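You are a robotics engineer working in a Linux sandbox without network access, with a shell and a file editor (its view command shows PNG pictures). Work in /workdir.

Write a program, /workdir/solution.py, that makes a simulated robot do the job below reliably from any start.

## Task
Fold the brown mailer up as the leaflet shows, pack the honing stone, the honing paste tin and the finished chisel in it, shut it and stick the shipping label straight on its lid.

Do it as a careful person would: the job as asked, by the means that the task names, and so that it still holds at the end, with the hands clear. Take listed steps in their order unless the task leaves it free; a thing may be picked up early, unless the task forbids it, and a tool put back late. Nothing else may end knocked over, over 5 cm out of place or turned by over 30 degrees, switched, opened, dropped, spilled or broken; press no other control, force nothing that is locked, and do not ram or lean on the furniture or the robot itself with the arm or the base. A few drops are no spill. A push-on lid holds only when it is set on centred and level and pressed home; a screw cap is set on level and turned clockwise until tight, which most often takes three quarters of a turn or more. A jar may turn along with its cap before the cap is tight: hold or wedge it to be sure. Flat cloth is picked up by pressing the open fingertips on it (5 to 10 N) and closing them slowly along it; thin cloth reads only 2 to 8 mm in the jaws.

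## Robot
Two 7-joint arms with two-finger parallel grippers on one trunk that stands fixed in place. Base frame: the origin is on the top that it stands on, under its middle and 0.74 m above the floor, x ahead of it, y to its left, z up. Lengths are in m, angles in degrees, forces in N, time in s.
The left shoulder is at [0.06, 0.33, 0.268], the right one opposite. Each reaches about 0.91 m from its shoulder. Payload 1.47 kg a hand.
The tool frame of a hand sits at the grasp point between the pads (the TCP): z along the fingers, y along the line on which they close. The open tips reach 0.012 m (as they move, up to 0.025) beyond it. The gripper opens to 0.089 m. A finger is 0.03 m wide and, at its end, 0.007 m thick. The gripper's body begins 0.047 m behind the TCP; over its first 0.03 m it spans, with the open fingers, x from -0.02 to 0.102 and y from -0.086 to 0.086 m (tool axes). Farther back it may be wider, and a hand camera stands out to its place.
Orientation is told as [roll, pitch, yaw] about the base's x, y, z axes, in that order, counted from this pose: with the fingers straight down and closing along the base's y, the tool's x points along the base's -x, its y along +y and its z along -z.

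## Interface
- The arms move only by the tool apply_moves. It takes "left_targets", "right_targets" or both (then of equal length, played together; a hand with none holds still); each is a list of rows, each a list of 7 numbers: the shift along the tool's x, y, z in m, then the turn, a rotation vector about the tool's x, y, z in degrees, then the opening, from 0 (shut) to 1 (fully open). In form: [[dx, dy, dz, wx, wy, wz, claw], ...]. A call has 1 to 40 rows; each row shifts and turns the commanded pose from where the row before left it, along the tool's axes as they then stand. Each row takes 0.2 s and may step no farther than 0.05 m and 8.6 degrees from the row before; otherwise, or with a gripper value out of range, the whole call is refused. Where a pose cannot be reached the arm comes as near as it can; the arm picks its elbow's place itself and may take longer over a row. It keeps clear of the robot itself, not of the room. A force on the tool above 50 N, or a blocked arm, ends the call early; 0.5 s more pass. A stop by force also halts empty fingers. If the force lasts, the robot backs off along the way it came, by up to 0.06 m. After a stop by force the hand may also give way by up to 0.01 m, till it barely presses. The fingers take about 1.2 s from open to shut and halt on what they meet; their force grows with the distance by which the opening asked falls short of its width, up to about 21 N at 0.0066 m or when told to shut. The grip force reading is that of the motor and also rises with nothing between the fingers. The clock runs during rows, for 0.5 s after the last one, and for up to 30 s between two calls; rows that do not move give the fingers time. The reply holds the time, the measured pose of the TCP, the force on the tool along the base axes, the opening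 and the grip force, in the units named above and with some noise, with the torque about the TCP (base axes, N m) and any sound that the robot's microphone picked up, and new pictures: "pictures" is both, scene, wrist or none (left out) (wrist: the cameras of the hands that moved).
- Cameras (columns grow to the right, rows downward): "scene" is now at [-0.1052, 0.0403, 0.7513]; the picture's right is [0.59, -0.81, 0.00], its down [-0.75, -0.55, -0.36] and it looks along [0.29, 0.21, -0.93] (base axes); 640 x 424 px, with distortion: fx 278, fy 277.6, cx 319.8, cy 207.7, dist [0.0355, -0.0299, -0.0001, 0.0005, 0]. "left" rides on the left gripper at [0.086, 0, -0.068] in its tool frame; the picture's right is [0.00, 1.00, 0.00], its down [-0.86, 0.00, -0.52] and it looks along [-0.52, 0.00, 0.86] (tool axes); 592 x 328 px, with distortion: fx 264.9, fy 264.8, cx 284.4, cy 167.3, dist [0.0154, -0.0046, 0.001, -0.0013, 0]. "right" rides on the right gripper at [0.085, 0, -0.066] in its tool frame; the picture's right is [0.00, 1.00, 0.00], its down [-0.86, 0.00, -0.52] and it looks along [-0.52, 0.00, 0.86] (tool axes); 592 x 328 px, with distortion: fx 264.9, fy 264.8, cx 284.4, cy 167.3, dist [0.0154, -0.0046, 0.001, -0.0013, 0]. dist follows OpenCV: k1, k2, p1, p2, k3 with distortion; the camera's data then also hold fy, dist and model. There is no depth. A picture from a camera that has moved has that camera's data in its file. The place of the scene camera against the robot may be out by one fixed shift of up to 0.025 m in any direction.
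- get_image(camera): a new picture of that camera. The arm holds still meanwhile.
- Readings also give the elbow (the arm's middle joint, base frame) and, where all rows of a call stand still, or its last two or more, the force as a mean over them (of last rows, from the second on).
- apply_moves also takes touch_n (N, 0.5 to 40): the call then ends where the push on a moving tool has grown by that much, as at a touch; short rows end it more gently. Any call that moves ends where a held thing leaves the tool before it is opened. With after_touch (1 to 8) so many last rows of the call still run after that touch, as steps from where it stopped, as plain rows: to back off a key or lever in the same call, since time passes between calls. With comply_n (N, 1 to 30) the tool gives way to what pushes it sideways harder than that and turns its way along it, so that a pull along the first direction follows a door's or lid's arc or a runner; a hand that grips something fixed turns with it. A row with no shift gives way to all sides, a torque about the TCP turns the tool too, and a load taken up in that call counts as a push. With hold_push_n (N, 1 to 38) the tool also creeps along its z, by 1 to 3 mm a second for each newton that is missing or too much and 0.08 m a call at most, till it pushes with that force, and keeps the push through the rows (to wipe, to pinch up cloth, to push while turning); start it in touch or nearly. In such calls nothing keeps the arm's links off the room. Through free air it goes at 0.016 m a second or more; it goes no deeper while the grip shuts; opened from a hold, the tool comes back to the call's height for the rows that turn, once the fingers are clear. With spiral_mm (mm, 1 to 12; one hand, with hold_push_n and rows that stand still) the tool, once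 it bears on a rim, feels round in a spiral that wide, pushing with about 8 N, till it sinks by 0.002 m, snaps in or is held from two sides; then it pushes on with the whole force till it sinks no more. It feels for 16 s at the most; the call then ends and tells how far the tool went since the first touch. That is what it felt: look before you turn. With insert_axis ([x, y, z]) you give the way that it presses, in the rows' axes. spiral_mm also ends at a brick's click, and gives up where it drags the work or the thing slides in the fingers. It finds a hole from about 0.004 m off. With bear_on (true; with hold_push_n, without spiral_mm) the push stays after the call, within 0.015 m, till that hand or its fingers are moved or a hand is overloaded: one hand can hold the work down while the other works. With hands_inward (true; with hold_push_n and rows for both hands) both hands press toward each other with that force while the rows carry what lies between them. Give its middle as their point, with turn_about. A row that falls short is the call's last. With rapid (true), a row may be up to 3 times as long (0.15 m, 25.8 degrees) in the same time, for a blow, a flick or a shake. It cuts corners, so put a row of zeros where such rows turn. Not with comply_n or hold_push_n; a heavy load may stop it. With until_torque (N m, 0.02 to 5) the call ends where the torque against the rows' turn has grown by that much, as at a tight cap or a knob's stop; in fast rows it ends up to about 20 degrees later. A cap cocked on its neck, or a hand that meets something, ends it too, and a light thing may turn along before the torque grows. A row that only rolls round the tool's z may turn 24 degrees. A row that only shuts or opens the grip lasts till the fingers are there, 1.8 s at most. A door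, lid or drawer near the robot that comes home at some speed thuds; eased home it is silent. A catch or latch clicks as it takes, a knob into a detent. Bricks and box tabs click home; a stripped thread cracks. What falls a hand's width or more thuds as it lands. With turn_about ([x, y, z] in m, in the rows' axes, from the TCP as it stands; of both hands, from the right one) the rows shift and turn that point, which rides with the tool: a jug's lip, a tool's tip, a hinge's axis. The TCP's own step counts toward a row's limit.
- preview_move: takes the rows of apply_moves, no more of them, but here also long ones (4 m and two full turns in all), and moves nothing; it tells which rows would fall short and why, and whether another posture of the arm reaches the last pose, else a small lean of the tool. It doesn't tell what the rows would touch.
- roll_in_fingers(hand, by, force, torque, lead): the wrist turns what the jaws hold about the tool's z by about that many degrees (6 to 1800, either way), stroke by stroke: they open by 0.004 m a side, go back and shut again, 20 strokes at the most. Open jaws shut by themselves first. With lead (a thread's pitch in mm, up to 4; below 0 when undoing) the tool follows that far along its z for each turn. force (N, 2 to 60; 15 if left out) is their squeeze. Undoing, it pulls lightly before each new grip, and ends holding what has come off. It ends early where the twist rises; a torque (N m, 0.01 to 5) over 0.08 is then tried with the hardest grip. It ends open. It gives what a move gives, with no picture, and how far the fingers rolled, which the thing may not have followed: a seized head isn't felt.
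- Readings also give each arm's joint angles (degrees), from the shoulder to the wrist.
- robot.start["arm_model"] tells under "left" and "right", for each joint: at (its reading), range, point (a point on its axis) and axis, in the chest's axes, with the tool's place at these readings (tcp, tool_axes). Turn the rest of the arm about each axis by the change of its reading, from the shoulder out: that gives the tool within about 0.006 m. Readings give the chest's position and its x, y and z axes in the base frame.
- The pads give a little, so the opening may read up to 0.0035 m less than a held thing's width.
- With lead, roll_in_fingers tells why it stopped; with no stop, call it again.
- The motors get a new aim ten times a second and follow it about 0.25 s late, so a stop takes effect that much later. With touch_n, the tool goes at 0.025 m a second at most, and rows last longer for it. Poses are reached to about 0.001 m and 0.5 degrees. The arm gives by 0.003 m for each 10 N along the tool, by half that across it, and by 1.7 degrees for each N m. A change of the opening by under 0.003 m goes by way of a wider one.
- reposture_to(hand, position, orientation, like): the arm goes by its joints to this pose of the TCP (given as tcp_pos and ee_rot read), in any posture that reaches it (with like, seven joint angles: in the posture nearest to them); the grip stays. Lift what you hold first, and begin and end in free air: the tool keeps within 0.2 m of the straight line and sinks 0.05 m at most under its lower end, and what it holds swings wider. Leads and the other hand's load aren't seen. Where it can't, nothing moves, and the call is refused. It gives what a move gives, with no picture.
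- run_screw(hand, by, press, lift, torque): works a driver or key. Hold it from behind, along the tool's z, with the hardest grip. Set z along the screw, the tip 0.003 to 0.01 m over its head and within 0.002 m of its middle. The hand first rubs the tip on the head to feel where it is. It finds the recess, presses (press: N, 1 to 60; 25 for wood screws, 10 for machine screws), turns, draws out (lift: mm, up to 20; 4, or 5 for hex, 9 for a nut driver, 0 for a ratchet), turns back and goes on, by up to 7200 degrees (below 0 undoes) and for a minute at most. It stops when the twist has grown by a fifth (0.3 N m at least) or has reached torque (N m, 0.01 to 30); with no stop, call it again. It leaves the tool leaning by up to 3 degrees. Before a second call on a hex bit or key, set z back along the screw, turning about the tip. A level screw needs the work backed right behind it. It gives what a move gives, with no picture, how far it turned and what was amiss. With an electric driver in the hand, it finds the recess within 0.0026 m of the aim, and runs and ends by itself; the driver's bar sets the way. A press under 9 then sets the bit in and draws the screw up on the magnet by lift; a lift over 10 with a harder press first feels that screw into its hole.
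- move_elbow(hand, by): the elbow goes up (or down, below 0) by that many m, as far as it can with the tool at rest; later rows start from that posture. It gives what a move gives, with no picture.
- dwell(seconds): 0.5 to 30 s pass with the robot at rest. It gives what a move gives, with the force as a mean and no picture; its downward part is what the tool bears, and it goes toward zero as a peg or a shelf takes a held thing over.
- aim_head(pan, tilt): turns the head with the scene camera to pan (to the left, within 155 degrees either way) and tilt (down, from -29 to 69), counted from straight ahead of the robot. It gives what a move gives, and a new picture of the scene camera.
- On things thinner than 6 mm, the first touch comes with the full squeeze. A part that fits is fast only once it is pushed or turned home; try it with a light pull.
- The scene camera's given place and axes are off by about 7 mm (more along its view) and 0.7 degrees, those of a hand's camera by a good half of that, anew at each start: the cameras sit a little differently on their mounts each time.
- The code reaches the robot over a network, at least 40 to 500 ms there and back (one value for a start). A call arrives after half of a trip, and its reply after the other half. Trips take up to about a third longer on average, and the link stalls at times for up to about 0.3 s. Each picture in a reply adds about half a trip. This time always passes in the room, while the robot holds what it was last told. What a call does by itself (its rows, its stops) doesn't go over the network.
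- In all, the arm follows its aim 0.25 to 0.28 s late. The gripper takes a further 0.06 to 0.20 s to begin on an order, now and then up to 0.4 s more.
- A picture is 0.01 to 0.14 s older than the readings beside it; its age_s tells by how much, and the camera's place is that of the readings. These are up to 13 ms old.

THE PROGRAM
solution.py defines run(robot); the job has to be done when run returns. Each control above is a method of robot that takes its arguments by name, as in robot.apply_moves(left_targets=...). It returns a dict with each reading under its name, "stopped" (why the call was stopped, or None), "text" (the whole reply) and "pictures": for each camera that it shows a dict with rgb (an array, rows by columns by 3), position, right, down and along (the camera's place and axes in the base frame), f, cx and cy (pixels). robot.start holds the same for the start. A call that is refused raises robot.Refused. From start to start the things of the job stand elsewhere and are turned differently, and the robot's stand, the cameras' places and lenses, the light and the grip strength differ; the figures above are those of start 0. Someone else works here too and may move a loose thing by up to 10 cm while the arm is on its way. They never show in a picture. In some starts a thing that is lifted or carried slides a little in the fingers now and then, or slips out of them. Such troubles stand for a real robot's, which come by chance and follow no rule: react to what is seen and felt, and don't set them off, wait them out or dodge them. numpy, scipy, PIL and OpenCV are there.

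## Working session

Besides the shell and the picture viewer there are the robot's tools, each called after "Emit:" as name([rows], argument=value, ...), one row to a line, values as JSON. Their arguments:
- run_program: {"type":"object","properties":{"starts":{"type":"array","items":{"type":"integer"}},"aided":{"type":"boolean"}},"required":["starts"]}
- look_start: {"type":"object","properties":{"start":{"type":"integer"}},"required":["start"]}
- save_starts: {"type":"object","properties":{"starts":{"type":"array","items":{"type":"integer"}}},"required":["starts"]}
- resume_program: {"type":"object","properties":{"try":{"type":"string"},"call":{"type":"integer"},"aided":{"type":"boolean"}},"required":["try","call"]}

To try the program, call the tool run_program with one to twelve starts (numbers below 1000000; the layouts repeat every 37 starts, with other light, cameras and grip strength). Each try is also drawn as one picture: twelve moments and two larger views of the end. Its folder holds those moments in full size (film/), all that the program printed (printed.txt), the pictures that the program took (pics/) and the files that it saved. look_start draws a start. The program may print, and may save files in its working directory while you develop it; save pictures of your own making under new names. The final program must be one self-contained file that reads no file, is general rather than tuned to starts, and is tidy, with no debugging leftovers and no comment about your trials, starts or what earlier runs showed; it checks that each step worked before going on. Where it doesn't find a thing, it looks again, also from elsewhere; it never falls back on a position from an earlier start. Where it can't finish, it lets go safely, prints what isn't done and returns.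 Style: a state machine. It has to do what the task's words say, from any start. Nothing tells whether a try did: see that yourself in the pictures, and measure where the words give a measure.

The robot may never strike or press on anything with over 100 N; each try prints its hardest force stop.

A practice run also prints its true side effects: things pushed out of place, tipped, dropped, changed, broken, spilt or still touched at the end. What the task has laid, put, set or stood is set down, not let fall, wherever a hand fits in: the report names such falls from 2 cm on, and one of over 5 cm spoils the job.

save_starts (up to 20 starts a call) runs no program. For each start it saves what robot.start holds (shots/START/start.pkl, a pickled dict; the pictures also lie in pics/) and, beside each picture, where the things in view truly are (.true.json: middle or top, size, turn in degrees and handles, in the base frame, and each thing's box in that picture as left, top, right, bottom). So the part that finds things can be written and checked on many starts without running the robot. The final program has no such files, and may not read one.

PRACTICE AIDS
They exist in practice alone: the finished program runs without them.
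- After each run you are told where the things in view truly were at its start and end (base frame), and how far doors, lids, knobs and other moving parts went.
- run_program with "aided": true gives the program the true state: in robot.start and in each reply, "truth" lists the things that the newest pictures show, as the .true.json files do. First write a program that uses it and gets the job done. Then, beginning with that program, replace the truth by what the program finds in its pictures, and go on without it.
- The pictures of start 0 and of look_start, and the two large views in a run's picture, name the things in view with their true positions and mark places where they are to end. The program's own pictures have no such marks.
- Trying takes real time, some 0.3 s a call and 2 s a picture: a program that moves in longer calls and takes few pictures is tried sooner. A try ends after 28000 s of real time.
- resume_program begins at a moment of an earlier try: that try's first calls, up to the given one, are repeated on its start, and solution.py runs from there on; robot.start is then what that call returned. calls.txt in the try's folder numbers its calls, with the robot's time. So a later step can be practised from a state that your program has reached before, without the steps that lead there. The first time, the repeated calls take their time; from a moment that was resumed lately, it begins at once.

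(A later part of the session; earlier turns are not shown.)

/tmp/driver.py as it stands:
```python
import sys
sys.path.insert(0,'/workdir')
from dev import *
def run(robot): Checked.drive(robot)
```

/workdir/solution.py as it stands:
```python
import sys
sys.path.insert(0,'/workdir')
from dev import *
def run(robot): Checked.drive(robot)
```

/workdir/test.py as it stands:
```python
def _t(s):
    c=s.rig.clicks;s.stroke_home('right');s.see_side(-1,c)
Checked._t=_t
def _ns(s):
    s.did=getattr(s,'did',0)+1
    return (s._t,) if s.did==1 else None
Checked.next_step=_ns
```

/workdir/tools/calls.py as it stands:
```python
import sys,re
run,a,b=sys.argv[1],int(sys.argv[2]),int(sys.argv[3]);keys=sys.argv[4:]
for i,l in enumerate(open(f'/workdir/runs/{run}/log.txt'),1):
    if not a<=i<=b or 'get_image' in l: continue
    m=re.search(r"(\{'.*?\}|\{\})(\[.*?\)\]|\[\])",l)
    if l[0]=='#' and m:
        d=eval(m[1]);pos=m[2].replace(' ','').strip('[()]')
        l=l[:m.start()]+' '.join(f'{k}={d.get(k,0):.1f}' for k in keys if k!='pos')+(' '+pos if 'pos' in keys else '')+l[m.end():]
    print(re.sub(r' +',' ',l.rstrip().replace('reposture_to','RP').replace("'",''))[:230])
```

```bash
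cd /workdir; python tools/calls.py $(ls runs | grep start4464 | tail -1) 18 30 "-wall top" -inner pos | cut -c1-190; cat tools/build.py; cat src/g_pack.py | sed -n 1,258p
```

```text
#16 531s bear_home:272<stroke_home:259 r[ 314.8 -220.6 41.9] F=[-0.2, 0.7, 0.0] w=13.1 -wall top=67.5 -inner=110.4 0.352,-0.121,0.002],78.0,0 stopped in row 4 (right hand): touch
#17 532s set_grip:132<bear_home:273 r[ 314.3 -220.9 42. ] F=[1.5, 1.3, -0.3] w=9.6 -wall top=65.6 -inner=114.3 0.351,-0.121,0.002],78.0,0
#18 534s push:281<bear_home:274 l[384.5 -19.6 35.1] F=[0.9, -2.6, 0.1] w=11.8 r[ 315.9 -220.5 37.3] F=[-6.5, -0.3, 21.0] w=9.9 -wall top=86.0 -inner=94.4 0.352,-0.121,0.002],78.0,0 heard: cl
#19 537s set_grip:132<bear_home:275 r[ 316. -220.2 37.8] F=[-0.9, -0.9, 1.1] w=27.0 -wall top=84.7 -inner=94.7 0.352,-0.12,0.002],78.0,0
#20 538s bear_home:276<stroke_home:259 r[ 315.4 -220.8 45.1] F=[-0.5, 0.1, 0.3] w=27.0 -wall top=84.7 -inner=94.7 0.352,-0.12,0.002],78.0,0
#21 539s set_grip:132<bear_home:278 l[384.3 -19.2 34.8] F=[-0.2, -0.1, 0.3] w=9.4 -wall top=84.7 -inner=94.7 0.351,-0.12,0.002],78.0,0
#22 541s bear_home:279<stroke_home:259 r[ 347. -228.6 40.9] F=[-0.7, 0.2, 0.3] w=27.0 -wall top=84.6 -inner=94.7 0.351,-0.12,0.002],78.0,0
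#23 542s stroke_home:262<act:112 r[ 351.6 -225.1 35.6] F=[-0.2, -0.2, 0.2] w=27.0 -wall top=84.6 -inner=94.7 0.351,-0.12,0.002],78.0,0
#24 544s set_grip:132<stroke_home:263 r[ 351.2 -225.9 35.6] F=[1.0, -2.9, 0.4] w=9.0 -wall top=84.6 -inner=95.9 0.352,-0.118,0.002],78.0,0
LOOK 41 0.4s (-0.1,-0.8,-0.2) {}
"""build.py [out]: the self-contained program"""
import glob,re,sys
head='''"""Folds a flat mailer up, packs three things in it, shuts it and sticks a label on its lid.

The mailer is modelled as rigid panels on creases, and that model is fitted to the pictures after each move that
changes it. Job is the state machine: it picks the next step from what has been seen and felt, and tries a step anew
when its check fails. Lengths are in m, angles in degrees, forces in N.
"""
'''
s=head+''.join(open(f).read() for f in sorted(glob.glob('/workdir/src/*.py')))
s=''.join(l for l in s.splitlines(True) if '#DEBUG' not in l)
s=s.replace("    def begin(self, name):\n        pass\n\n","").replace("            self.begin(name)\n","")
assert 'begin(' not in s and 'self.why' not in s and 'self.costs' not in s
compile(s,'x','exec')
open(sys.argv[1] if len(sys.argv)>1 else '/tmp/final.py','w').write(s);print(s.count('\n'),'lines; longest',max(map(len,s.split('\n'))))


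# ---------------------------------------------------------------- packing and shutting

SIZES = {STONE: (0.1, 0.028, 0.017), TIN: (0.051, 0.051, 0.018), CHISEL: (0.17, 0.024, 0.02)}
BERTHS = {STONE: (0.004, -0.044), TIN: (-0.031, 0.032), CHISEL: (0.008, 0.0)}       # where their middles are set down
HANDLE = 0.025                      # from the chisel's middle back to where its handle is held
LEANS = 0, 15, -15, 28, -30, -45    # of a hand that only shifts an item
TUCK_ROOM = 0.055                   # from there to the front wall, nothing may lie in the tray
TIP_HEIGHT = 0.007                  # of the fingertips over the foot of what they hold


class Item:
    """One of the things to pack: the middle of its foot, and the heading of its length (the chisel's blade)."""

    def __init__(self, name, centre, facing):
        self.name, self.centre, self.facing = name, vec(*centre), facing
        self.along, (self.length, self.width, self.height) = level(facing), SIZES[name]
        self.held_at = self.centre - HANDLE * self.along * (name == CHISEL)

    def points(self):
        rim = [self.width / 2 * level(a) for a in range(0, 360, 45)] if self.name == TIN else [
            x * self.length * self.along + y * self.width * np.cross(UP, self.along)
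            for x in np.linspace(-0.5, 0.5, 9) for y in (-0.5, 0.5)]
        return self.centre + rim + self.height * UP

    def grip(self, camera, lean, spare=0.0):
        """A hand on it, with its camera toward that heading and leaning that way."""
        tip = self.held_at - 0.008 * sin(lean) * level(camera) + max(TIP_HEIGHT, 0.004 + 0.015 * sin(abs(lean))) * UP
        place, axes, snug = tip_at(tip, tool_axes(level(camera), level(camera), lean), self.width / SPAN)
        return place, axes, snug + spare

    def touch(self, ahead, camera, toward, lean):
        """Shut fingers that bear on its top, that far ahead of where it is held, leaning toward that heading."""
        axes = tool_axes(level(camera), level(toward), lean)
        corners = block(-0.015, 0.015, 0.005, tip_reach(0), tip_reach(0)) @ axes.T
        lowest = corners[corners[:, 2] < corners[:, 2].min() + 0.001].mean(0)
        return self.held_at + ahead * self.along + self.height * UP - lowest, axes, 0.0

    def slid(self, by):
        return Item(self.name, self.centre + by, self.facing)

    def swing_to(self, moved_item):
        """The turn that tells this item from itself after a small move."""
        return 0.0 if self.name == TIN else wrap(moved_item.facing - self.facing, 180 if self.name == STONE else 360)

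    def cameras(self):
        return range(0, 360, 30) if self.name == TIN else (self.facing, self.facing + 180)


def crossing(hand, item):
    """The cost of reaching over to the other arm's side."""
    return 0.7 * max(0, -side_of(hand) * item.centre[1])


def berthed(box, name, facing):
    return Item(name, box.at(*BERTHS[name], CARD), box.facing + facing)


class Packing:
    """Puts the three things into the tray and shuts the lid."""

    def grip_costs(self, hand, waypoints, name, others=()):
        """How awkward each of these grips on that item is, among the rest."""
        about = self.rig.surroundings(self.feeder_points(), column(*SHOULDER[other(hand)][:2], 0.12, 0.45), *others)
        costs = np.min([self.awkwardness(hand, waypoints, about, 0.01, swivel)[0] + 0.002 * abs(swivel) for swivel in (0, 25, -25)], 0)
        rest = spatial.cKDTree(np.vstack([TRUNK] + [item.points() for item in self.items.values() if item.name != name]))
        fingers = hand_points(waypoints[0][2])[::3]
        return costs + 10 * barred(waypoints) + [40 * max(0, 0.005 - rest.query(place + fingers @ axes.T)[0].min()) for place, axes, _ in waypoints]

    def patience(self):
        """The most that a grip may cost; it grows from try to try."""
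        return 0.5 + 0.3 * self.try_number

    def plan_packing(self, item):
        """The ways to take an item straight to its berth, the best first: cost, hand, both grips and the berth."""
        box, lean, options = self.box, 10 * (item.name == TIN), []
        for camera in item.cameras():
            for facing in (90, -90) if item.name == STONE else (90,):
                goal = berthed(box, item.name, facing)
                laid = box.facing if item.name == TIN else goal.facing + camera - item.facing
                options.append((item.grip(camera, lean, 0.28), goal.grip(laid, lean, 0.1), goal))
        plans = []
        for hand in HANDS:
            costs = self.grip_costs(hand, [option[0] for option in options], item.name, [box.points()])
            costs += self.awkwardness(hand, [option[1] for option in options], spatial.cKDTree(TRUNK), 0.004)[0]
            plans += [(cost + crossing(hand, item), hand, *option) for cost, option in zip(costs, options)]
        return sorted((plan for plan in plans if plan[0] < self.patience()), key=lambda plan: plan[0])

    def plan_shifting(self, item):
        """The same for taking it to a place where it is out of the way and easy to take up again."""
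        options = [(camera, lean) for camera in item.cameras() for lean in LEANS]
        depots, trunk, plans = self.depots(item), self.rig.surroundings(), []
        if not depots:
            raise Failed("there is no free place for the " + item.name)
        again = np.min([self.awkwardness(hand, [depot.grip(depot.facing + way, 0, 0.28) for depot in depots], trunk, 0.02)[0]
                        + [crossing(hand, depot) for depot in depots] for hand in HANDS for way in (0, 180)], axis=0)
        for hand in HANDS:
            costs = self.grip_costs(hand, [item.grip(*option, 0.28) for option in options], item.name, [self.standing_points()])
            print('GRIP', item.name, hand, costs.min().round(2))  #DEBUG
            fit = np.flatnonzero(costs < self.patience())
            costs += [0.004 * abs(lean) + crossing(hand, item) for _, lean in options]
            for choice in fit[np.argsort(costs[fit])][:2]:
                camera, lean = options[choice]
                laid = [depot.grip(depot.facing + camera - item.facing, lean, 0.15) for depot in depots]
                total = costs[choice] + again + self.awkwardness(hand, laid, trunk, 0.02)[0]
                total += [0.3 * np.linalg.norm(depot.centre - item.centre) + crossing(hand, depot) for depot in depots]
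                plans.append((total.min(), hand, item.grip(camera, lean, 0.28), laid[total.argmin()], depots[total.argmin()]))
        return sorted(plans, key=lambda plan: plan[0])

    def free_slides(self, item):
        """The shifts by which an item can slide over the table without coming up against anything."""
        rest = spatial.cKDTree(np.vstack([TRUNK, self.feeder_points(), self.box.points()]
                                         + [thing.points() for thing in self.items.values() if thing.name != item.name])[:, :2])
        slides = np.array([length * level(way) for way in range(0, 360, 20) for length in (0.04, 0.07, 0.1)])
        points = np.array([[item.slid(part * by).points()[:, :2] for part in np.linspace(0, 1, 7)] for by in slides])
        gaps = rest.query(points)[0].min(-1)
        beyond = np.concatenate([(0, self.table[1]) - points, points - self.table[::2]], -1).max(2)
        return slides[(gaps.min(1) > min(gaps[0, 0] - 0.002, 0.015)) & (beyond[:, -1] <= np.maximum(beyond[0, 0], -0.01)).all(1)]

    def plan_drawing(self, item):
        """The ways to slide an item to where it can be gripped, the best first: cost, hand, its touch and the shift."""
        slides, standing, plans = self.free_slides(item), [self.standing_points()], []
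        if not len(slides):
            return []
        grips = [item.slid(by).grip(camera, lean, 0.4) for by in slides for camera in item.cameras() for lean in LEANS]
        after = np.min([self.grip_costs(hand, grips, item.name, standing) + crossing(hand, item) for hand in HANDS], 0)
        by = slides[(after.reshape(len(slides), -1).min(1) + np.linalg.norm(slides, axis=1)).argmin()]
        options = [(ahead, camera, toward, lean) for ahead in ((0,) if item.name == TIN else (0, 0.018, -0.038))
                   for camera in range(0, 360, 45) for toward in range(0, 360, 30) for lean in (15, 30, 42)]
        for hand in HANDS:
            costs = np.max([self.grip_costs(hand, [item.slid(part * by).touch(*option) for option in options], item.name, standing)
                            for part in (0, 0.5, 1)], 0)
            costs += [5 * abs(ahead) + 0.004 * lean + crossing(hand, item) for ahead, _, _, lean in options]
            plans += [(costs[choice], hand, item.touch(*options[choice]), by) for choice in np.argsort(costs)[:2]]
        return sorted((plan for plan in plans if plan[0] < 1 + self.patience()), key=lambda plan: plan[0])

    def hover(self, plans):
        """Brings a hand over an item by the first of these plans that has a free way, and gives that plan."""
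        for plan in plans[:4]:
            _, hand, grip, *_ = plan
            self.stand_by(other(hand))
            try:
                self.reach(hand, "air", [moved(grip, 0.045 * UP), grip], back=0.03)
                return plan
            except NoWay:
                continue
        raise NoWay("no hand gets at an item")

    def aim_at(self, name, planner):
        """Brings a hand right over an item, following it if it is moved meanwhile. Gives the plan, fitted to what is seen."""
        hidden = False
        for _ in range(6):
            if name not in self.items:
                break
            item = self.items[name]
            _, hand, waypoint, *rest = self.hover(planner(item))
            hidden = not hidden and not self.find(name, hand)       # one that shows only from afar is next taken by that
            if hidden or name not in self.items:
                continue
            seen = self.items[name]
            if np.linalg.norm(seen.centre - item.centre) < 0.015 and abs(item.swing_to(seen)) < 12:
                waypoint = turned(moved(waypoint, seen.centre - item.centre), seen.centre, turn(UP, item.swing_to(seen)))
                self.rig.move(hand, [moved(waypoint, 0.024 * UP)])
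                return hand, waypoint, *rest
        raise Failed("the " + name + " could not be reached")

    def take(self, name, planner):
        """Takes an item up. Gives the hand, and where hand and item are to go."""
        rig = self.rig
        for _ in range(3):
            hand, (place, axes, grip), laid, goal = self.aim_at(name, planner)
            item = self.items[name]
            if not rig.move(hand, [(place,)], step=0.005, touch_n=4):
                self.engage(hand, "air", grip, 0.05)
                rig.set_grip(hand, 0)
                if 0.012 < rig.width(hand) < item.width + 0.007:
                    self.engage(hand, name, grip, 0.05)
                    rig.load[hand] = (item.points() - item.height / 2 * UP - place) @ axes
                    self.taken = (place, axes, grip), self.items.pop(name)
                    self.note_obstacles()
                    rig.shift(hand, 0.035 * UP, carrying=True)
                    return hand, laid, goal
            self.let_go(hand)
            self.find(name, hand)
        raise Failed("the " + name + " could not be taken up")

    def draw_out(self, name):
        """Slides an item out of a place where the jaws have no room, with a fingertip that presses on it."""
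        hand, _, by = self.aim_at(name, self.plan_drawing)
        if not self.rig.shift(hand, -0.034 * UP, step=0.005, touch_n=4):
            raise Failed("the " + name + " was not felt under the fingertip")
        self.rig.push(hand, STILL * 2 + [(self.rig.aim[hand][0] + by,)], -UP, 9, step=0.008)
        self.items[name] = self.items[name].slid(by)
        self.rig.shift(hand, 0.045 * UP)
        self.find(name, hand)

    def lower(self, hand, height):
        """Lowers what a hand carries toward that height of the TCP. Tells how far above it something stopped it."""
        rig = self.rig
        for _ in range(2):
            left = rig.aim[hand][0][2] - height
            if left > 0.004:
                rig.shift(hand, -(left + 0.004) * UP, step=0.005, touch_n=4, carrying=True)
        return rig.pose(hand)[0][2] - height

    def set_down(self, hand, waypoint, goal):
        """From right above: sets the item down at goal, allowing for how it has slid in the fingers."""
        rig, (place, axes, grip), ((taken_at, taken_axes, _), item) = self.rig, waypoint, self.taken
        shift, _, seen = self.slip(item.name, hand, (item.centre - taken_at) @ taken_axes, taken_axes.T @ turn(UP, item.facing), self.snap(hand))
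        if seen and abs(shift[0]) > 0.004:
            rig.shift(hand, -(axes @ shift) * vec(1, 1, 0), carrying=True)
        above = rig.aim[hand]
        if self.lower(hand, place[2]) > 0.025:
            rig.move(hand, [above], carrying=True)
            raise Failed("the " + item.name + " met something on its way down")
        rig.set_grip(hand, grip)
        rig.load[hand] = np.zeros((0, 3))
        self.engage(hand, "air", back=0.02)
        self.items[goal.name] = goal
        rig.shift(hand, 0.04 * UP, step=0.02)

    def put_back(self, hand):
        """Sets what a hand still carries down where it came from, or else right below."""
        waypoint, item = self.taken
        if self.rig.width(hand) > 0.01:
            try:
                self.go(hand, (waypoint[0] + 0.035 * UP, waypoint[1], 0), [waypoint], carrying=True)
                self.set_down(hand, waypoint, item)
            except Failed:
                if self.rig.width(hand) > 0.01 and self.holds(hand, item.name):
                    self.lower(hand, waypoint[0][2])

    def shift_aside(self, name):
        try:
            hand, laid, goal = self.take(name, self.plan_shifting)
        except NoWay:
            return self.draw_out(name)
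        self.go(hand, (laid[0] + 0.035 * UP, laid[1], 0), [laid], carrying=True)
        self.set_down(hand, laid, goal)
        return self.find(name, hand)

    def pack(self, name):
        rig = self.rig
        self.bring("finish")
        self.stand_by(*self.busy)
        try:
            hand, (place, axes, grip), goal = self.take(name, self.plan_packing)
        except NoWay:
            return self.shift_aside(name)
        forward = (0.04 - BERTHS[name][0]) * self.box.x
        self.go(hand, (place + forward + 0.085 * UP, axes, 0), [(place,)], carrying=True)
        rig.move(hand, [(place + 0.08 * UP,)], step=0.03, carrying=True)
        self.set_down(hand, (place, axes, grip), goal)
        rig.move(hand, [(place + forward + 0.08 * UP,)])
        self.find(name, hand)
        return self.look()
```

```bash
cd /workdir && rm -f resume.json && mv test.py /tmp/test_old.py && cp solution.py /tmp/driver.py && python tools/build.py /workdir/solution.py && cp solution.py /tmp/final_098.py && rm -rf /tmp/src_098 && cp -r src /tmp/src_098 && (python -m pyflakes solution.py 2>&1 | head); grep -n "print(\|open(\|DEBUG\|truth" solution.py; ls runs | grep -c "start55[5-8]"
```

```text
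2841 lines; longest 152
python3.13: No module named pyflakes
2792:                print("gave up at the step:", *name)
2800:            print("not done:", part)
2807:            print("trouble:", trouble)
0
```

Emit:
run_program(starts=[5552,5555,5557,5560,5563,5566,5568,5571,5575,5576,5578,5583])

```text
start 5552: the program ran to its end; ended at 751 s after 550 calls; force stops 0; side effects: none; picture: runs/098_start5552/film.png
truly, at the start (base frame, m): brown mailer middle [0.287, 0.176, 0.002], turned 71.0 degrees; honing stone middle [0.407, -0.16, 0.009], turned -162.0 degrees; brown mailer inside top [0.283, 0.177, 0.003], turned 71.0 degrees; honing paste tin middle [0.166, -0.189, 0.009], turned 15.0 degrees; finished chisel middle [0.121, -0.09, 0.01], turned -174.0 degrees; shipping label middle [0.138, 0.534, 0.075], turned 94.0 degrees; brown mailer right wall top middle [0.345, 0.341, 0.002], turned to 0.0 degrees (shut 90.0, open 0.0); brown mailer right front ear middle [0.417, 0.27, 0.002], turned to -0.0 degrees (shut 90.0, open 0.0); brown mailer right inner wall middle [0.356, 0.373, 0.002], turned to 0.0 degrees (shut 90.0, open 0.0); brown mailer right outer wall middle [0.333, 0.308, 0.002], turned to 0.0 degrees (shut 90.0, open 0.0); brown mailer right back ear middle [0.244, 0.331, 0.002], turned to 0.0 degrees (shut 90.0, open 0.0); brown mailer front wall middle [0.374, 0.145, 0.002], turned to 0.0 degrees (shut 90.0, open 0.0); brown mailer left front ear middle [0.329, 0.021, 0.002], turned to -0.0 degrees (shut 90.0, open 0.0); brown mailer back wall middle [0.199, 0.207, 0.002], turned to -0.0 degrees (shut 90.0, open 0.0); brown mailer right lid wing middle [0.152, 0.351, 0.002], turned to 0.0 degrees (shut 90.0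, open 0.0); brown mailer lid middle [0.113, 0.237, 0.002], turned to -0.0 degrees (shut 90.0, open 0.0)
truly, at the end (base frame, m): shipping label middle [0.394, 0.188, 0.064], turned 90.0 degrees; brown mailer left wall top middle [0.398, 0.058, 0.065], turned to 86.2 degrees (shut 90.0, open 0.0); brown mailer right wall top middle [0.395, 0.268, 0.065], turned to 85.0 degrees (shut 90.0, open 0.0); brown mailer left front ear middle [0.434, 0.058, 0.033], turned to 89.5 degrees (shut 90.0, open 0.0); brown mailer right front ear middle [0.431, 0.269, 0.033], turned to 89.5 degrees (shut 90.0, open 0.0); brown mailer left lid wing middle [0.392, 0.066, 0.039], turned to 89.1 degrees (shut 90.0, open 0.0); brown mailer left outer wall middle [0.398, 0.055, 0.033], turned to 89.5 degrees (shut 90.0, open 0.0); brown mailer left inner wall middle [0.398, 0.062, 0.034], turned to 93.1 degrees (shut 90.0, open 0.0); brown mailer right lid wing middle [0.39, 0.26, 0.039], turned to 89.1 degrees (shut 90.0, open 0.0); brown mailer right outer wall middle [0.395, 0.272, 0.033], turned to 89.5 degrees (shut 90.0, open 0.0); brown mailer right inner wall middle [0.395, 0.264, 0.034], turned to 94.3 degrees (shut 90.0, open 0.0); brown mailer lid middle [0.391, 0.163, 0.062], turned to 96.1 degrees (shut 90.0, open 0.0); brown mailer front wall middle [0.46, 0.164, 0.033], turned to 86.9 degrees (shut 90.0, open 0.0); brown mailer tuck flap middle [0.453, 0.164, 0.032], turned to 82.9 degrees (shut 90.0, open 0.0); brown mailer back wall middle [0.333, 0.162, 0.033], turned to 86.1 degrees (shut 90.0, open 0.0)
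truly, parts that move: brown mailer right wall top turns from 90 (shut) to 0 (open) degrees: 0 at the start, 0 to 99.3 on the way, 85 at the end; brown mailer right front ear turns from 90 (shut) to 0 (open) degrees: -0 at the start, -64.4 to 166.3 on the way, 89.5 at the end; brown mailer right inner wall turns from 90 (shut) to 0 (open) degrees: 0 at the start, 0 to 108 on the way, 94.3 at the end; brown mailer right outer wall turns from 90 (shut) to 0 (open) degrees: 0 at the start, 0 to 90.4 on the way, 89.5 at the end; brown mailer right back ear turns from 90 (shut) to 0 (open) degrees: 0 at the start, -0.9 to 164.8 on the way, 89.5 at the end; brown mailer front wall turns from 90 (shut) to 0 (open) degrees: 0 at the start, 0 to 160.6 on the way, 86.9 at the end; brown mailer left front ear turns from 90 (shut) to 0 (open) degrees: -0 at the start, -64.4 to 166.9 on the way, 89.5 at the end; brown mailer back wall turns from 90 (shut) to 0 (open) degrees: -0 at the start, -0 to 138.2 on the way, 86.1 at the end

start 5555: the program ran to its end; ended at 926 s after 561 calls; force stops 0; side effects: none; picture: runs/098_start5555/film.png
truly, at the start (base frame, m): brown mailer middle [0.226, -0.161, 0.002], turned 110.0 degrees; honing stone middle [0.206, -0.632, 0.009], turned -112.0 degrees; brown mailer inside top [0.222, -0.162, 0.003], turned 110.0 degrees; honing paste tin middle [0.342, -0.624, 0.009], turned 112.0 degrees; finished chisel middle [0.246, -0.446, 0.01], turned -24.0 degrees; shipping label middle [0.131, 0.128, 0.075], turned 80.0 degrees; brown mailer front wall middle [0.313, -0.129, 0.002], turned to 0.0 degrees (shut 90.0, open 0.0); brown mailer right front ear middle [0.266, -0.005, 0.002], turned to -0.0 degrees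 (shut 90.0, open 0.0); brown mailer left front ear middle [0.358, -0.253, 0.002], turned to -0.0 degrees (shut 90.0, open 0.0); maple dowel middle [0.187, -0.972, 0.033], turned 90.0 degrees; brown mailer right outer wall middle [0.177, -0.03, 0.002], turned to 0.0 degrees (shut 90.0, open 0.0); brown mailer right wall top middle [0.165, 0.003, 0.002], turned to 0.0 degrees (shut 90.0, open 0.0); brown mailer left outer wall middle [0.275, -0.292, 0.002], turned to 0.0 degrees (shut 90.0, open 0.0); maple dowel middle [0.187, -1.014, 0.033], turned 90.0 degrees; brown mailer right inner wall middle [0.153, 0.035, 0.002], turned to 0.0 degrees (shut 90.0, open 0.0); brown mailer left wall top middle [0.287, -0.325, 0.002], turned to 0.0 degrees (shut 90.0, open 0.0)
truly, at the end (base frame, m): brown mailer middle [0.335, -0.079, 0.002], turned 108.0 degrees; shipping label middle [0.323, -0.055, 0.064], turned 106.0 degrees; brown mailer left wall top middle [0.368, -0.179, 0.065], turned to 82.9 degrees (shut 90.0, open 0.0); brown mailer right wall top middle [0.301, 0.02, 0.065], turned to 82.2 degrees (shut 90.0, open 0.0); brown mailer left lid wing middle [0.361, -0.173, 0.039], turned to 89.1 degrees (shut 90.0, open 0.0); brown mailer left outer wall middle [0.369, -0.182, 0.033], turned to 89.6 degrees (shut 90.0, open 0.0); brown mailer left inner wall middle [0.367, -0.176, 0.034], turned to 96.4 degrees (shut 90.0, open 0.0); brown mailer right front ear middle [0.335, 0.032, 0.033], turned to 89.5 degrees (shut 90.0, open 0.0); brown mailer right lid wing middle [0.3, 0.012, 0.039], turned to 89.1 degrees (shut 90.0, open 0.0); brown mailer lid middle [0.33, -0.081, 0.062], turned to 94.9 degrees (shut 90.0, open 0.0); brown mailer front wall middle [0.394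, -0.06, 0.033], turned to 87.6 degrees (shut 90.0, open 0.0); brown mailer right inner wall middle [0.303, 0.017, 0.034], turned to 97.1 degrees (shut 90.0, open 0.0); brown mailer right outer wall middle [0.3, 0.024, 0.033], turned to 89.6 degrees (shut 90.0, open 0.0); brown mailer tuck flap middle [0.389, -0.061, 0.032], turned to 84.2 degrees (shut 90.0, open 0.0); brown mailer back wall middle [0.275, -0.099, 0.033], turned to 87.3 degrees (shut 90.0, open 0.0); label feeder middle [0.099, 0.134, 0.038], turned 80.0 degrees
truly, parts that move: brown mailer front wall turns from 90 (shut) to 0 (open) degrees: 0 at the start, 0 to 162.5 on the way, 87.6 at the end; brown mailer right front ear turns from 90 (shut) to 0 (open) degrees: -0 at the start, -72.8 to 166.5 on the way, 89.5 at the end; brown mailer left front ear turns from 90 (shut) to 0 (open) degrees: -0 at the start, -72.8 to 166.2 on the way, 89.5 at the end; brown mailer right outer wall turns from 90 (shut) to 0 (open) degrees: 0 at the start, -0.2 to 90.4 on the way, 89.6 at the end; brown mailer right wall top turns from 90 (shut) to 0 (open) degrees: 0 at the start, -0.6 to 99 on the way, 82.2 at the end; brown mailer left outer wall turns from 90 (shut) to 0 (open) degrees: 0 at the start, 0 to 90.4 on the way, 89.6 at the end; brown mailer right inner wall turns from 90 (shut) to 0 (open) degrees: 0 at the start, 0 to 107.8 on the way, 97.1 at the end; brown mailer left wall top turns from 90 (shut) to 0 (open) degrees: 0 at the start, 0 to 99.1 on the way, 82.9 at the end

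start 5557: the program ran to its end; ended at 832 s after 543 calls; force stops 0; side effects: none; picture: runs/098_start5557/film.png
truly, at the start (base frame, m): brown mailer middle [0.294, 0.174, 0.002], turned 77.0 degrees; honing stone middle [0.323, -0.214, 0.009], turned 35.0 degrees; brown mailer inside top [0.29, 0.175, 0.003], turned 77.0 degrees; honing paste tin middle [0.111, -0.108, 0.009], turned -160.0 degrees; finished chisel middle [0.354, -0.066, 0.01], turned -153.0 degrees; brown mailer right inner wall middle [0.341, 0.378, 0.002], turned to 0.0 degrees (shut 90.0, open 0.0); brown mailer right wall top middle [0.333, 0.345, 0.002], turned to 0.0 degrees (shut 90.0, open 0.0); brown mailer right front ear middle [0.413, 0.282, 0.002], turned to -0.0 degrees (shut 90.0, open 0.0); brown mailer right outer wall middle [0.325, 0.311, 0.002], turned to 0.0 degrees (shut 90.0, open 0.0); brown mailer left front ear middle [0.353, 0.024, 0.002], turned to -0.0 degrees (shut 90.0, open 0.0); brown mailer left inner wall middle [0.246, -0.029, 0.002], turned to 0.0 degrees (shut 90.0, open 0.0); brown mailer left wall top middle [0.254, 0.004, 0.002], turned to 0.0 degrees (shut 90.0, open 0.0); brown mailer left outer wall middle [0.262, 0.038, 0.002], turned to 0.0 degrees (shut 90.0, open 0.0); brown mailer right back ear middle [0.234, 0.324, 0.002], turned to 0.0 degrees (shut 90.0, open 0.0); brown mailer front wall middle [0.384, 0.153, 0.002], turned to 0.0 degrees (shut 90.0, open 0.0); brown mailer left back ear middle [0.174, 0.066, 0.002], turned to 0.0 degrees (shut 90.0, open 0.0)
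truly, at the end (base frame, m): shipping label middle [0.392, 0.19, 0.064], turned 92.0 degrees; brown mailer left wall top middle [0.402, 0.06, 0.065], turned to 83.7 degrees (shut 90.0, open 0.0); brown mailer right wall top middle [0.393, 0.27, 0.065], turned to 84.7 degrees (shut 90.0, open 0.0); brown mailer left front ear middle [0.437, 0.062, 0.033], turned to 89.5 degrees (shut 90.0, open 0.0); brown mailer right front ear middle [0.428, 0.272, 0.033], turned to 89.5 degrees (shut 90.0, open 0.0); brown mailer left lid wing middle [0.395, 0.068, 0.039], turned to 89.1 degrees (shut 90.0, open 0.0); brown mailer left outer wall middle [0.402, 0.057, 0.033], turned to 89.6 degrees (shut 90.0, open 0.0); brown mailer left inner wall middle [0.401, 0.064, 0.034], turned to 95.6 degrees (shut 90.0, open 0.0); brown mailer right lid wing middle [0.387, 0.262, 0.039], turned to 89.1 degrees (shut 90.0, open 0.0); brown mailer right outer wall middle [0.393, 0.274, 0.033], turned to 89.6 degrees (shut 90.0, open 0.0); brown mailer right inner wall middle [0.393, 0.266, 0.034], turned to 94.6 degrees (shut 90.0, open 0.0); brown mailer lid middle [0.391, 0.165, 0.062], turned to 96.2 degrees (shut 90.0, open 0.0); brown mailer front wall middle [0.46, 0.168, 0.033], turned to 87.2 degrees (shut 90.0, open 0.0); brown mailer tuck flap middle [0.453, 0.167, 0.032], turned to 82.8 degrees (shut 90.0, open 0.0); brown mailer back wall middle [0.334, 0.163, 0.033], turned to 86.0 degrees (shut 90.0, open 0.0)
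truly, parts that move: brown mailer right inner wall turns from 90 (shut) to 0 (open) degrees: 0 at the start, 0 to 107.2 on the way, 94.6 at the end; brown mailer right wall top turns from 90 (shut) to 0 (open) degrees: 0 at the start, 0 to 99 on the way, 84.7 at the end; brown mailer right front ear turns from 90 (shut) to 0 (open) degrees: -0 at the start, -71.2 to 164.4 on the way, 89.5 at the end; brown mailer right outer wall turns from 90 (shut) to 0 (open) degrees: 0 at the start, 0 to 90.4 on the way, 89.6 at the end; brown mailer left front ear turns from 90 (shut) to 0 (open) degrees: -0 at the start, -71.2 to 165.7 on the way, 89.5 at the end; brown mailer left inner wall turns from 90 (shut) to 0 (open) degrees: 0 at the start, 0 to 108.7 on the way, 95.6 at the end; brown mailer left wall top turns from 90 (shut) to 0 (open) degrees: 0 at the start, -0.6 to 99 on the way, 83.7 at the end; brown mailer left outer wall turns from 90 (shut) to 0 (open) degrees: 0 at the start, -0.5 to 90.4 on the way, 89.6 at the end

start 5560: the program ran to its end; ended at 756 s after 566 calls; force stops 0; side effects: none; picture: runs/098_start5560/film.png
truly, at the start (base frame, m): brown mailer middle [0.243, 0.021, 0.002], turned 116.0 degrees; honing stone middle [0.327, -0.312, 0.009], turned -96.0 degrees; brown mailer inside top [0.239, 0.019, 0.003], turned 116.0 degrees; honing paste tin middle [0.269, -0.463, 0.009], turned 149.0 degrees; finished chisel middle [0.403, -0.329, 0.01], turned 83.0 degrees; shipping label middle [0.312, 0.383, 0.075], turned 70.0 degrees; brown mailer front wall middle [0.326, 0.061, 0.002], turned to 0.0 degrees (shut 90.0, open 0.0); brown mailer left front ear middle [0.383, -0.058, 0.002], turned to -0.0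 degrees (shut 90.0, open 0.0); brown mailer left inner wall middle [0.334, -0.167, 0.002], turned to 0.0 degrees (shut 90.0, open 0.0); brown mailer right front ear middle [0.267, 0.18, 0.002], turned to -0.0 degrees (shut 90.0, open 0.0); brown mailer left wall top middle [0.319, -0.136, 0.002], turned to 0.0 degrees (shut 90.0, open 0.0); brown mailer left outer wall middle [0.304, -0.105, 0.002], turned to 0.0 degrees (shut 90.0, open 0.0); brown mailer left back ear middle [0.218, -0.138, 0.002], turned to 0.0 degrees (shut 90.0, open 0.0); brown mailer right outer wall middle [0.181, 0.147, 0.002], turned to 0.0 degrees (shut 90.0, open 0.0); brown mailer back wall middle [0.159, -0.02, 0.002], turned to -0.0 degrees (shut 90.0, open 0.0); brown mailer right wall top middle [0.166, 0.178, 0.002], turned to 0.0 degrees (shut 90.0, open 0.0)
truly, at the end (base frame, m): shipping label middle [0.384, 0.027, 0.064], turned 92.0 degrees; brown mailer left wall top middle [0.394, -0.103, 0.065], turned to 83.3 degrees (shut 90.0, open 0.0); brown mailer right wall top middle [0.384, 0.108, 0.065], turned to 87.2 degrees (shut 90.0, open 0.0); brown mailer left front ear middle [0.43, -0.101, 0.033], turned to 89.5 degrees (shut 90.0, open 0.0); brown mailer right front ear middle [0.419, 0.109, 0.033], turned to 89.5 degrees (shut 90.0, open 0.0); brown mailer left lid wing middle [0.389, -0.095, 0.039], turned to 89.1 degrees (shut 90.0, open 0.0); brown mailer left outer wall middle [0.395, -0.106, 0.033], turned to 89.6 degrees (shut 90.0, open 0.0); brown mailer left inner wall middle [0.394, -0.099, 0.034], turned to 96.0 degrees (shut 90.0, open 0.0); brown mailer right lid wing middle [0.379, 0.1, 0.039], turned to 89.1 degrees (shut 90.0, open 0.0); brown mailer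 right outer wall middle [0.384, 0.111, 0.033], turned to 89.5 degrees (shut 90.0, open 0.0); brown mailer right inner wall middle [0.384, 0.104, 0.034], turned to 92.2 degrees (shut 90.0, open 0.0); brown mailer lid middle [0.384, 0.002, 0.062], turned to 95.6 degrees (shut 90.0, open 0.0); brown mailer front wall middle [0.452, 0.006, 0.033], turned to 87.3 degrees (shut 90.0, open 0.0); brown mailer tuck flap middle [0.445, 0.005, 0.032], turned to 83.4 degrees (shut 90.0, open 0.0); brown mailer back wall middle [0.326, -0.001, 0.033], turned to 86.6 degrees (shut 90.0, open 0.0); label feeder middle [0.28, 0.395, 0.038], turned 70.0 degrees
truly, parts that move: brown mailer front wall turns from 90 (shut) to 0 (open) degrees: 0 at the start, 0 to 159.7 on the way, 87.3 at the end; brown mailer left front ear turns from 90 (shut) to 0 (open) degrees: -0 at the start, -60.6 to 165.5 on the way, 89.5 at the end; brown mailer left inner wall turns from 90 (shut) to 0 (open) degrees: 0 at the start, 0 to 108.2 on the way, 96 at the end; brown mailer right front ear turns from 90 (shut) to 0 (open) degrees: -0 at the start, -60.6 to 164.4 on the way, 89.5 at the end; brown mailer left wall top turns from 90 (shut) to 0 (open) degrees: 0 at the start, -0.6 to 99.1 on the way, 83.3 at the end; brown mailer left outer wall turns from 90 (shut) to 0 (open) degrees: 0 at the start, -0.7 to 90.4 on the way, 89.6 at the end; brown mailer left back ear turns from 90 (shut) to 0 (open) degrees: 0 at the start, -3.5 to 171 on the way, 89.5 at the end; brown mailer right outer wall turns from 90 (shut) to 0 (open) degrees: 0 at the start, -0.1 to 90.4 on the way, 89.5 at the end

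start 5563: the program ran to its end; ended at 947 s after 554 calls; force stops 0; side effects: none; picture: runs/098_start5563/film.png
truly, at the start (base frame, m): brown mailer middle [0.254, -0.261, 0.002], turned 53.0 degrees; honing stone middle [0.215, -0.671, 0.009], turned -165.0 degrees; brown mailer inside top [0.251, -0.258, 0.003], turned 53.0 degrees; honing paste tin middle [0.344, -0.461, 0.009], turned -6.0 degrees; finished chisel middle [0.208, -0.536, 0.01], turned 102.0 degrees; shipping label middle [0.182, 0.086, 0.075], turned 77.0 degrees; brown mailer right inner wall middle [0.379, -0.093, 0.002], turned to 0.0 degrees (shut 90.0, open 0.0); brown mailer right wall top middle [0.359, -0.121, 0.002], turned to 0.0 degrees (shut 90.0, open 0.0); brown mailer right outer wall middle [0.338, -0.148, 0.002], turned to 0.0 degrees (shut 90.0, open 0.0); brown mailer right back ear middle [0.26, -0.1, 0.002], turned to 0.0 degrees (shut 90.0, open 0.0); brown mailer right front ear middle [0.407, -0.209, 0.002], turned to -0.0 degrees (shut 90.0, open 0.0); brown mailer right lid wing middle [0.178, -0.053, 0.002], turned to 0.0 degrees (shut 90.0, open 0.0); label feeder middle [0.15, 0.093, 0.038], turned 77.0 degrees; brown mailer back wall middle [0.179, -0.205, 0.002], turned to -0.0 degrees (shut 90.0, open 0.0); brown mailer front wall middle [0.328, -0.316, 0.002], turned to 0.0 degrees (shut 90.0, open 0.0); brown mailer left inner wall middle [0.128, -0.428, 0.002], turned to 0.0 degrees (shut 90.0, open 0.0)
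truly, at the end (base frame, m): shipping label middle [0.387, -0.095, 0.064], turned 97.0 degrees; brown mailer left wall top middle [0.406, -0.226, 0.065], turned to 82.9 degrees (shut 90.0, open 0.0); brown mailer right wall top middle [0.378, -0.018, 0.065], turned to 82.7 degrees (shut 90.0, open 0.0); brown mailer right front ear middle [0.413, -0.013, 0.033], turned to 89.5 degrees (shut 90.0, open 0.0); brown mailer left lid wing middle [0.4, -0.219, 0.039], turned to 89.1 degrees (shut 90.0, open 0.0); brown mailer left outer wall middle [0.406, -0.23, 0.033], turned to 89.6 degrees (shut 90.0, open 0.0); brown mailer left inner wall middle [0.405, -0.223, 0.034], turned to 96.4 degrees (shut 90.0, open 0.0); brown mailer right lid wing middle [0.374, -0.026, 0.039], turned to 89.1 degrees (shut 90.0, open 0.0); brown mailer right inner wall middle [0.378, -0.021, 0.034], turned to 96.6 degrees (shut 90.0, open 0.0); brown mailer right outer wall middle [0.377, -0.014, 0.033], turned to 89.6 degrees (shut 90.0, open 0.0); brown mailer lid middle [0.387, -0.123, 0.062], turned to 95.2 degrees (shut 90.0, open 0.0); brown mailer front wall middle [0.454, -0.114, 0.033], turned to 87.4 degrees (shut 90.0, open 0.0); brown mailer tuck flap middle [0.448, -0.114, 0.032], turned to 83.9 degrees (shut 90.0, open 0.0); brown mailer back wall middle [0.329, -0.13, 0.033], turned to 87.0 degrees (shut 90.0, open 0.0); label feeder middle [0.15, 0.093, 0.038], turned 77.0 degrees
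truly, parts that move: brown mailer right inner wall turns from 90 (shut) to 0 (open) degrees: 0 at the start, 0 to 108.9 on the way, 96.6 at the end; brown mailer right wall top turns from 90 (shut) to 0 (open) degrees: 0 at the start, -0.6 to 98.6 on the way, 82.7 at the end; brown mailer right outer wall turns from 90 (shut) to 0 (open) degrees: 0 at the start, -0.1 to 90.4 on the way, 89.6 at the end; brown mailer right back ear turns from 90 (shut) to 0 (open) degrees: 0 at the start, -3 to 166.3 on the way, 89.5 at the end; brown mailer right front ear turns from 90 (shut) to 0 (open) degrees: -0 at the start, -74.6 to 163.7 on the way, 89.5 at the end; brown mailer right lid wing turns from 90 (shut) to 0 (open) degrees: 0 at the start, 0 to 156.4 on the way, 89.1 at the end; brown mailer back wall turns from 90 (shut) to 0 (open) degrees: -0 at the start, -0 to 137.6 on the way, 87 at the end; brown mailer front wall turns from 90 (shut) to 0 (open) degrees: 0 at the start, 0 to 162.8 on the way, 87.4 at the end

start 5566: the program ran to its end; ended at 815 s after 543 calls; force stops 0; side effects: none; picture: runs/098_start5566/film.png
truly, at the start (base frame, m): brown mailer middle [0.249, -0.149, 0.002], turned 86.0 degrees; honing stone middle [0.156, -0.584, 0.009], turned 15.0 degrees; brown mailer inside top [0.245, -0.149, 0.003], turned 86.0 degrees; honing paste tin middle [0.318, -0.548, 0.009], turned 5.0 degrees; finished chisel middle [0.296, -0.443, 0.01], turned 173.0 degrees; shipping label middle [0.115, 0.171, 0.075], turned 118.0 degrees; brown mailer right front ear middle [0.35, -0.024, 0.002], turned to -0.0 degrees (shut 90.0, open 0.0); brown mailer front wall middle [0.341, -0.156, 0.002], turned to 0.0 degrees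 (shut 90.0, open 0.0); brown mailer right outer wall middle [0.259, -0.009, 0.002], turned to 0.0 degrees (shut 90.0, open 0.0); brown mailer right wall top middle [0.262, 0.026, 0.002], turned to 0.0 degrees (shut 90.0, open 0.0); brown mailer right inner wall middle [0.265, 0.06, 0.002], turned to 0.0 degrees (shut 90.0, open 0.0); maple dowel middle [0.187, -0.972, 0.033], turned 90.0 degrees; maple dowel middle [0.187, -1.014, 0.033], turned 90.0 degrees; brown mailer right back ear middle [0.167, -0.01, 0.002], turned to 0.0 degrees (shut 90.0, open 0.0)
truly, at the end (base frame, m): brown mailer middle [0.332, -0.036, 0.002], turned 109.0 degrees; shipping label middle [0.321, -0.012, 0.064], turned 109.0 degrees; brown mailer left wall top middle [0.366, -0.136, 0.065], turned to 84.8 degrees (shut 90.0, open 0.0); brown mailer right wall top middle [0.298, 0.063, 0.065], turned to 84.5 degrees (shut 90.0, open 0.0); brown mailer left lid wing middle [0.359, -0.13, 0.039], turned to 89.1 degrees (shut 90.0, open 0.0); brown mailer left outer wall middle [0.368, -0.139, 0.033], turned to 89.6 degrees (shut 90.0, open 0.0); brown mailer left inner wall middle [0.365, -0.132, 0.034], turned to 94.5 degrees (shut 90.0, open 0.0); brown mailer right front ear middle [0.331, 0.075, 0.033], turned to 89.5 degrees (shut 90.0, open 0.0); brown mailer front wall middle [0.392, -0.016, 0.033], turned to 87.6 degrees (shut 90.0, open 0.0); brown mailer right lid wing middle [0.295, 0.054, 0.039], turned to 89.1 degrees (shut 90.0, open 0.0); brown mailer lid middle [0.327, -0.038, 0.062], turned to 95.7 degrees (shut 90.0, open 0.0); brown mailer right inner wall middle [0.299, 0.06, 0.034], turned to 94.8 degrees (shut 90.0, open 0.0); brown mailer right outer wall middle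 [0.297, 0.066, 0.033], turned to 89.6 degrees (shut 90.0, open 0.0); brown mailer tuck flap middle [0.385, -0.018, 0.032], turned to 83.3 degrees (shut 90.0, open 0.0); brown mailer back wall middle [0.272, -0.057, 0.033], turned to 86.5 degrees (shut 90.0, open 0.0); label feeder middle [0.086, 0.156, 0.038], turned 118.0 degrees
truly, parts that move: brown mailer right front ear turns from 90 (shut) to 0 (open) degrees: -0 at the start, -70.6 to 165.2 on the way, 89.5 at the end; brown mailer front wall turns from 90 (shut) to 0 (open) degrees: 0 at the start, 0 to 162.1 on the way, 87.6 at the end; brown mailer right outer wall turns from 90 (shut) to 0 (open) degrees: 0 at the start, -0.4 to 90.4 on the way, 89.6 at the end; brown mailer right wall top turns from 90 (shut) to 0 (open) degrees: 0 at the start, -0.7 to 98.4 on the way, 84.5 at the end; brown mailer right inner wall turns from 90 (shut) to 0 (open) degrees: 0 at the start, 0 to 107.9 on the way, 94.8 at the end; brown mailer right back ear turns from 90 (shut) to 0 (open) degrees: 0 at the start, -2.6 to 166.4 on the way, 89.5 at the end; brown mailer left inner wall turns from 90 (shut) to 0 (open) degrees: 0 at the start, 0 to 106.4 on the way, 94.5 at the end; brown mailer left wall top turns from 90 (shut) to 0 (open) degrees: 0 at the start, 0 to 99 on the way, 84.8 at the end

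start 5568: the program ran to its end; ended at 956 s after 602 calls; force stops 0; side effects: none; picture: runs/098_start5568/film.png
truly, at the start (base frame, m): brown mailer middle [0.225, 0.058, 0.002], turned 71.0 degrees; honing stone middle [0.287, -0.202, 0.009], turned -75.0 degrees; brown mailer inside top [0.221, 0.059, 0.003], turned 71.0 degrees; honing paste tin middle [0.282, -0.325, 0.009], turned 95.0 degrees; finished chisel middle [0.093, -0.174, 0.01], turned -20.0 degrees; brown mailer left front ear middle [0.269, -0.097, 0.002], turned to -0.0 degrees (shut 90.0, open 0.0); brown mailer right front ear middle [0.355, 0.154, 0.002], turned to -0.0 degrees (shut 90.0, open 0.0); brown mailer front wall middle [0.313, 0.028, 0.002], turned to 0.0 degrees (shut 90.0, open 0.0); brown mailer right outer wall middle [0.27, 0.191, 0.002], turned to 0.0 degrees (shut 90.0, open 0.0); brown mailer right wall top middle [0.282, 0.224, 0.002], turned to 0.0 degrees (shut 90.0, open 0.0); brown mailer left wall top middle [0.169, -0.107, 0.002], turned to 0.0 degrees (shut 90.0, open 0.0); brown mailer left inner wall middle [0.158, -0.14, 0.002], turned to 0.0 degrees (shut 90.0, open 0.0); brown mailer right inner wall middle [0.293, 0.256, 0.002], turned to 0.0 degrees (shut 90.0, open 0.0); brown mailer left outer wall middle [0.18, -0.074, 0.002], turned to 0.0 degrees (shut 90.0, open 0.0); brown mailer right back ear middle [0.181, 0.213, 0.002], turned to 0.0 degrees (shut 90.0, open 0.0); brown mailer back wall middle [0.137, 0.088, 0.002], turned to -0.0 degrees (shut 90.0, open 0.0)
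truly, at the end (base frame, m): shipping label middle [0.316, 0.19, 0.064], turned 91.0 degrees; brown mailer right wall top middle [0.318, 0.27, 0.065], turned to 85.7 degrees (shut 90.0, open 0.0); brown mailer left wall top middle [0.319, 0.06, 0.065], turned to 85.1 degrees (shut 90.0, open 0.0); brown mailer right front ear middle [0.354, 0.27, 0.033], turned to 89.5 degrees (shut 90.0, open 0.0); brown mailer left front ear middle [0.355, 0.06, 0.033], turned to 89.5 degrees (shut 90.0, open 0.0); brown mailer right lid wing middle [0.314, 0.262, 0.039], turned to 89.1 degrees (shut 90.0, open 0.0); brown mailer right outer wall middle [0.318, 0.273, 0.033], turned to 89.6 degrees (shut 90.0, open 0.0); brown mailer left lid wing middle [0.315, 0.068, 0.039], turned to 89.1 degrees (shut 90.0, open 0.0); brown mailer right inner wall middle [0.319, 0.266, 0.034], turned to 93.6 degrees (shut 90.0, open 0.0); brown mailer left outer wall middle [0.319, 0.056, 0.033], turned to 89.6 degrees (shut 90.0, open 0.0); brown mailer left inner wall middle [0.319, 0.064, 0.034], turned to 94.2 degrees (shut 90.0, open 0.0); brown mailer lid middle [0.314, 0.165, 0.062], turned to 94.9 degrees (shut 90.0, open 0.0); brown mailer front wall middle [0.382, 0.165, 0.033], turned to 87.6 degrees (shut 90.0, open 0.0); brown mailer tuck flap middle [0.376, 0.165, 0.032], turned to 84.3 degrees (shut 90.0, open 0.0); brown mailer back wall middle [0.256, 0.165, 0.033], turned to 87.3 degrees (shut 90.0, open 0.0)
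truly, parts that move: brown mailer left front ear turns from 90 (shut) to 0 (open) degrees: -0 at the start, -69.3 to 167.1 on the way, 89.5 at the end; brown mailer right front ear turns from 90 (shut) to 0 (open) degrees: -0 at the start, -69.3 to 167.5 on the way, 89.5 at the end; brown mailer front wall turns from 90 (shut) to 0 (open) degrees: 0 at the start, 0 to 161.7 on the way, 87.6 at the end; brown mailer right outer wall turns from 90 (shut) to 0 (open) degrees: 0 at the start, 0 to 90.4 on the way, 89.6 at the end; brown mailer right wall top turns from 90 (shut) to 0 (open) degrees: 0 at the start, 0 to 99.3 on the way, 85.7 at the end; brown mailer left wall top turns from 90 (shut) to 0 (open) degrees: 0 at the start, -0.6 to 99.4 on the way, 85.1 at the end; brown mailer left inner wall turns from 90 (shut) to 0 (open) degrees: 0 at the start, 0 to 108 on the way, 94.2 at the end; brown mailer right inner wall turns from 90 (shut) to 0 (open) degrees: 0 at the start, 0 to 106.2 on the way, 93.6 at the end

start 5571: the program ran to its end; ended at 877 s after 616 calls; force stops 0; side effects: none; picture: runs/098_start5571/film.png
truly, at the start (base frame, m): brown mailer middle [0.244, -0.3, 0.002], turned 83.0 degrees; honing stone middle [0.119, -0.72, 0.009], turned -95.0 degrees; brown mailer inside top [0.24, -0.3, 0.003], turned 83.0 degrees; honing paste tin middle [0.283, -0.717, 0.009], turned -59.0 degrees; finished chisel middle [0.016, -0.49, 0.01], turned 160.0 degrees; shipping label middle [0.166, 0.148, 0.075], turned 61.0 degrees; brown mailer right front ear middle [0.35, -0.18, 0.002], turned to -0.0 degrees (shut 90.0, open 0.0); brown mailer right inner wall middle [0.268, -0.093, 0.002], turned to 0.0 degrees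 (shut 90.0, open 0.0); brown mailer right wall top middle [0.264, -0.127, 0.002], turned to 0.0 degrees (shut 90.0, open 0.0); brown mailer right outer wall middle [0.26, -0.161, 0.002], turned to 0.0 degrees (shut 90.0, open 0.0); brown mailer right back ear middle [0.168, -0.158, 0.002], turned to 0.0 degrees (shut 90.0, open 0.0); brown mailer front wall middle [0.336, -0.311, 0.002], turned to 0.0 degrees (shut 90.0, open 0.0); maple dowel middle [0.137, -1.022, 0.033], turned 90.0 degrees; brown mailer left inner wall middle [0.219, -0.508, 0.002], turned to 0.0 degrees (shut 90.0, open 0.0); brown mailer left wall top middle [0.223, -0.474, 0.002], turned to 0.0 degrees (shut 90.0, open 0.0); maple dowel middle [0.137, -1.064, 0.033], turned 90.0 degrees
truly, at the end (base frame, m): shipping label middle [0.313, -0.095, 0.064], turned 90.0 degrees; brown mailer right wall top middle [0.317, -0.015, 0.065], turned to 84.5 degrees (shut 90.0, open 0.0); brown mailer left wall top middle [0.315, -0.226, 0.065], turned to 84.6 degrees (shut 90.0, open 0.0); brown mailer right front ear middle [0.353, -0.016, 0.033], turned to 89.5 degrees (shut 90.0, open 0.0); brown mailer left front ear middle [0.351, -0.226, 0.033], turned to 89.5 degrees (shut 90.0, open 0.0); brown mailer right lid wing middle [0.312, -0.023, 0.039], turned to 89.1 degrees (shut 90.0, open 0.0); brown mailer left lid wing middle [0.31, -0.218, 0.039], turned to 89.1 degrees (shut 90.0, open 0.0); brown mailer right outer wall middle [0.317, -0.012, 0.033], turned to 89.6 degrees (shut 90.0, open 0.0); brown mailer right inner wall middle [0.317, -0.019, 0.034], turned to 94.8 degrees (shut 90.0, open 0.0); brown mailer left outer wall middle [0.315, -0.229, 0.033], turned to 89.6 degrees (shut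 90.0, open 0.0); brown mailer left inner wall middle [0.315, -0.222, 0.034], turned to 94.7 degrees (shut 90.0, open 0.0); brown mailer lid middle [0.311, -0.12, 0.062], turned to 95.2 degrees (shut 90.0, open 0.0); brown mailer front wall middle [0.379, -0.121, 0.033], turned to 86.7 degrees (shut 90.0, open 0.0); brown mailer tuck flap middle [0.373, -0.121, 0.032], turned to 83.9 degrees (shut 90.0, open 0.0); brown mailer back wall middle [0.253, -0.12, 0.033], turned to 87.0 degrees (shut 90.0, open 0.0); label feeder middle [0.138, 0.164, 0.038], turned 61.0 degrees
truly, parts that move: brown mailer right front ear turns from 90 (shut) to 0 (open) degrees: -0 at the start, -65 to 165.9 on the way, 89.5 at the end; brown mailer right inner wall turns from 90 (shut) to 0 (open) degrees: 0 at the start, 0 to 108.8 on the way, 94.8 at the end; brown mailer right wall top turns from 90 (shut) to 0 (open) degrees: 0 at the start, -0.7 to 99.2 on the way, 84.5 at the end; brown mailer right outer wall turns from 90 (shut) to 0 (open) degrees: 0 at the start, -0.6 to 90.4 on the way, 89.6 at the end; brown mailer right back ear turns from 90 (shut) to 0 (open) degrees: 0 at the start, -3.6 to 166.2 on the way, 89.5 at the end; brown mailer front wall turns from 90 (shut) to 0 (open) degrees: 0 at the start, 0 to 160.9 on the way, 86.7 at the end; brown mailer left inner wall turns from 90 (shut) to 0 (open) degrees: 0 at the start, 0 to 108.7 on the way, 94.7 at the end; brown mailer left wall top turns from 90 (shut) to 0 (open) degrees: 0 at the start, 0 to 99 on the way, 84.6 at the end
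trouble: no free way was found for the left hand

start 5575: the program ran to its end; ended at 919 s after 575 calls; force stops 0; side effects: none; picture: runs/098_start5575/film.png
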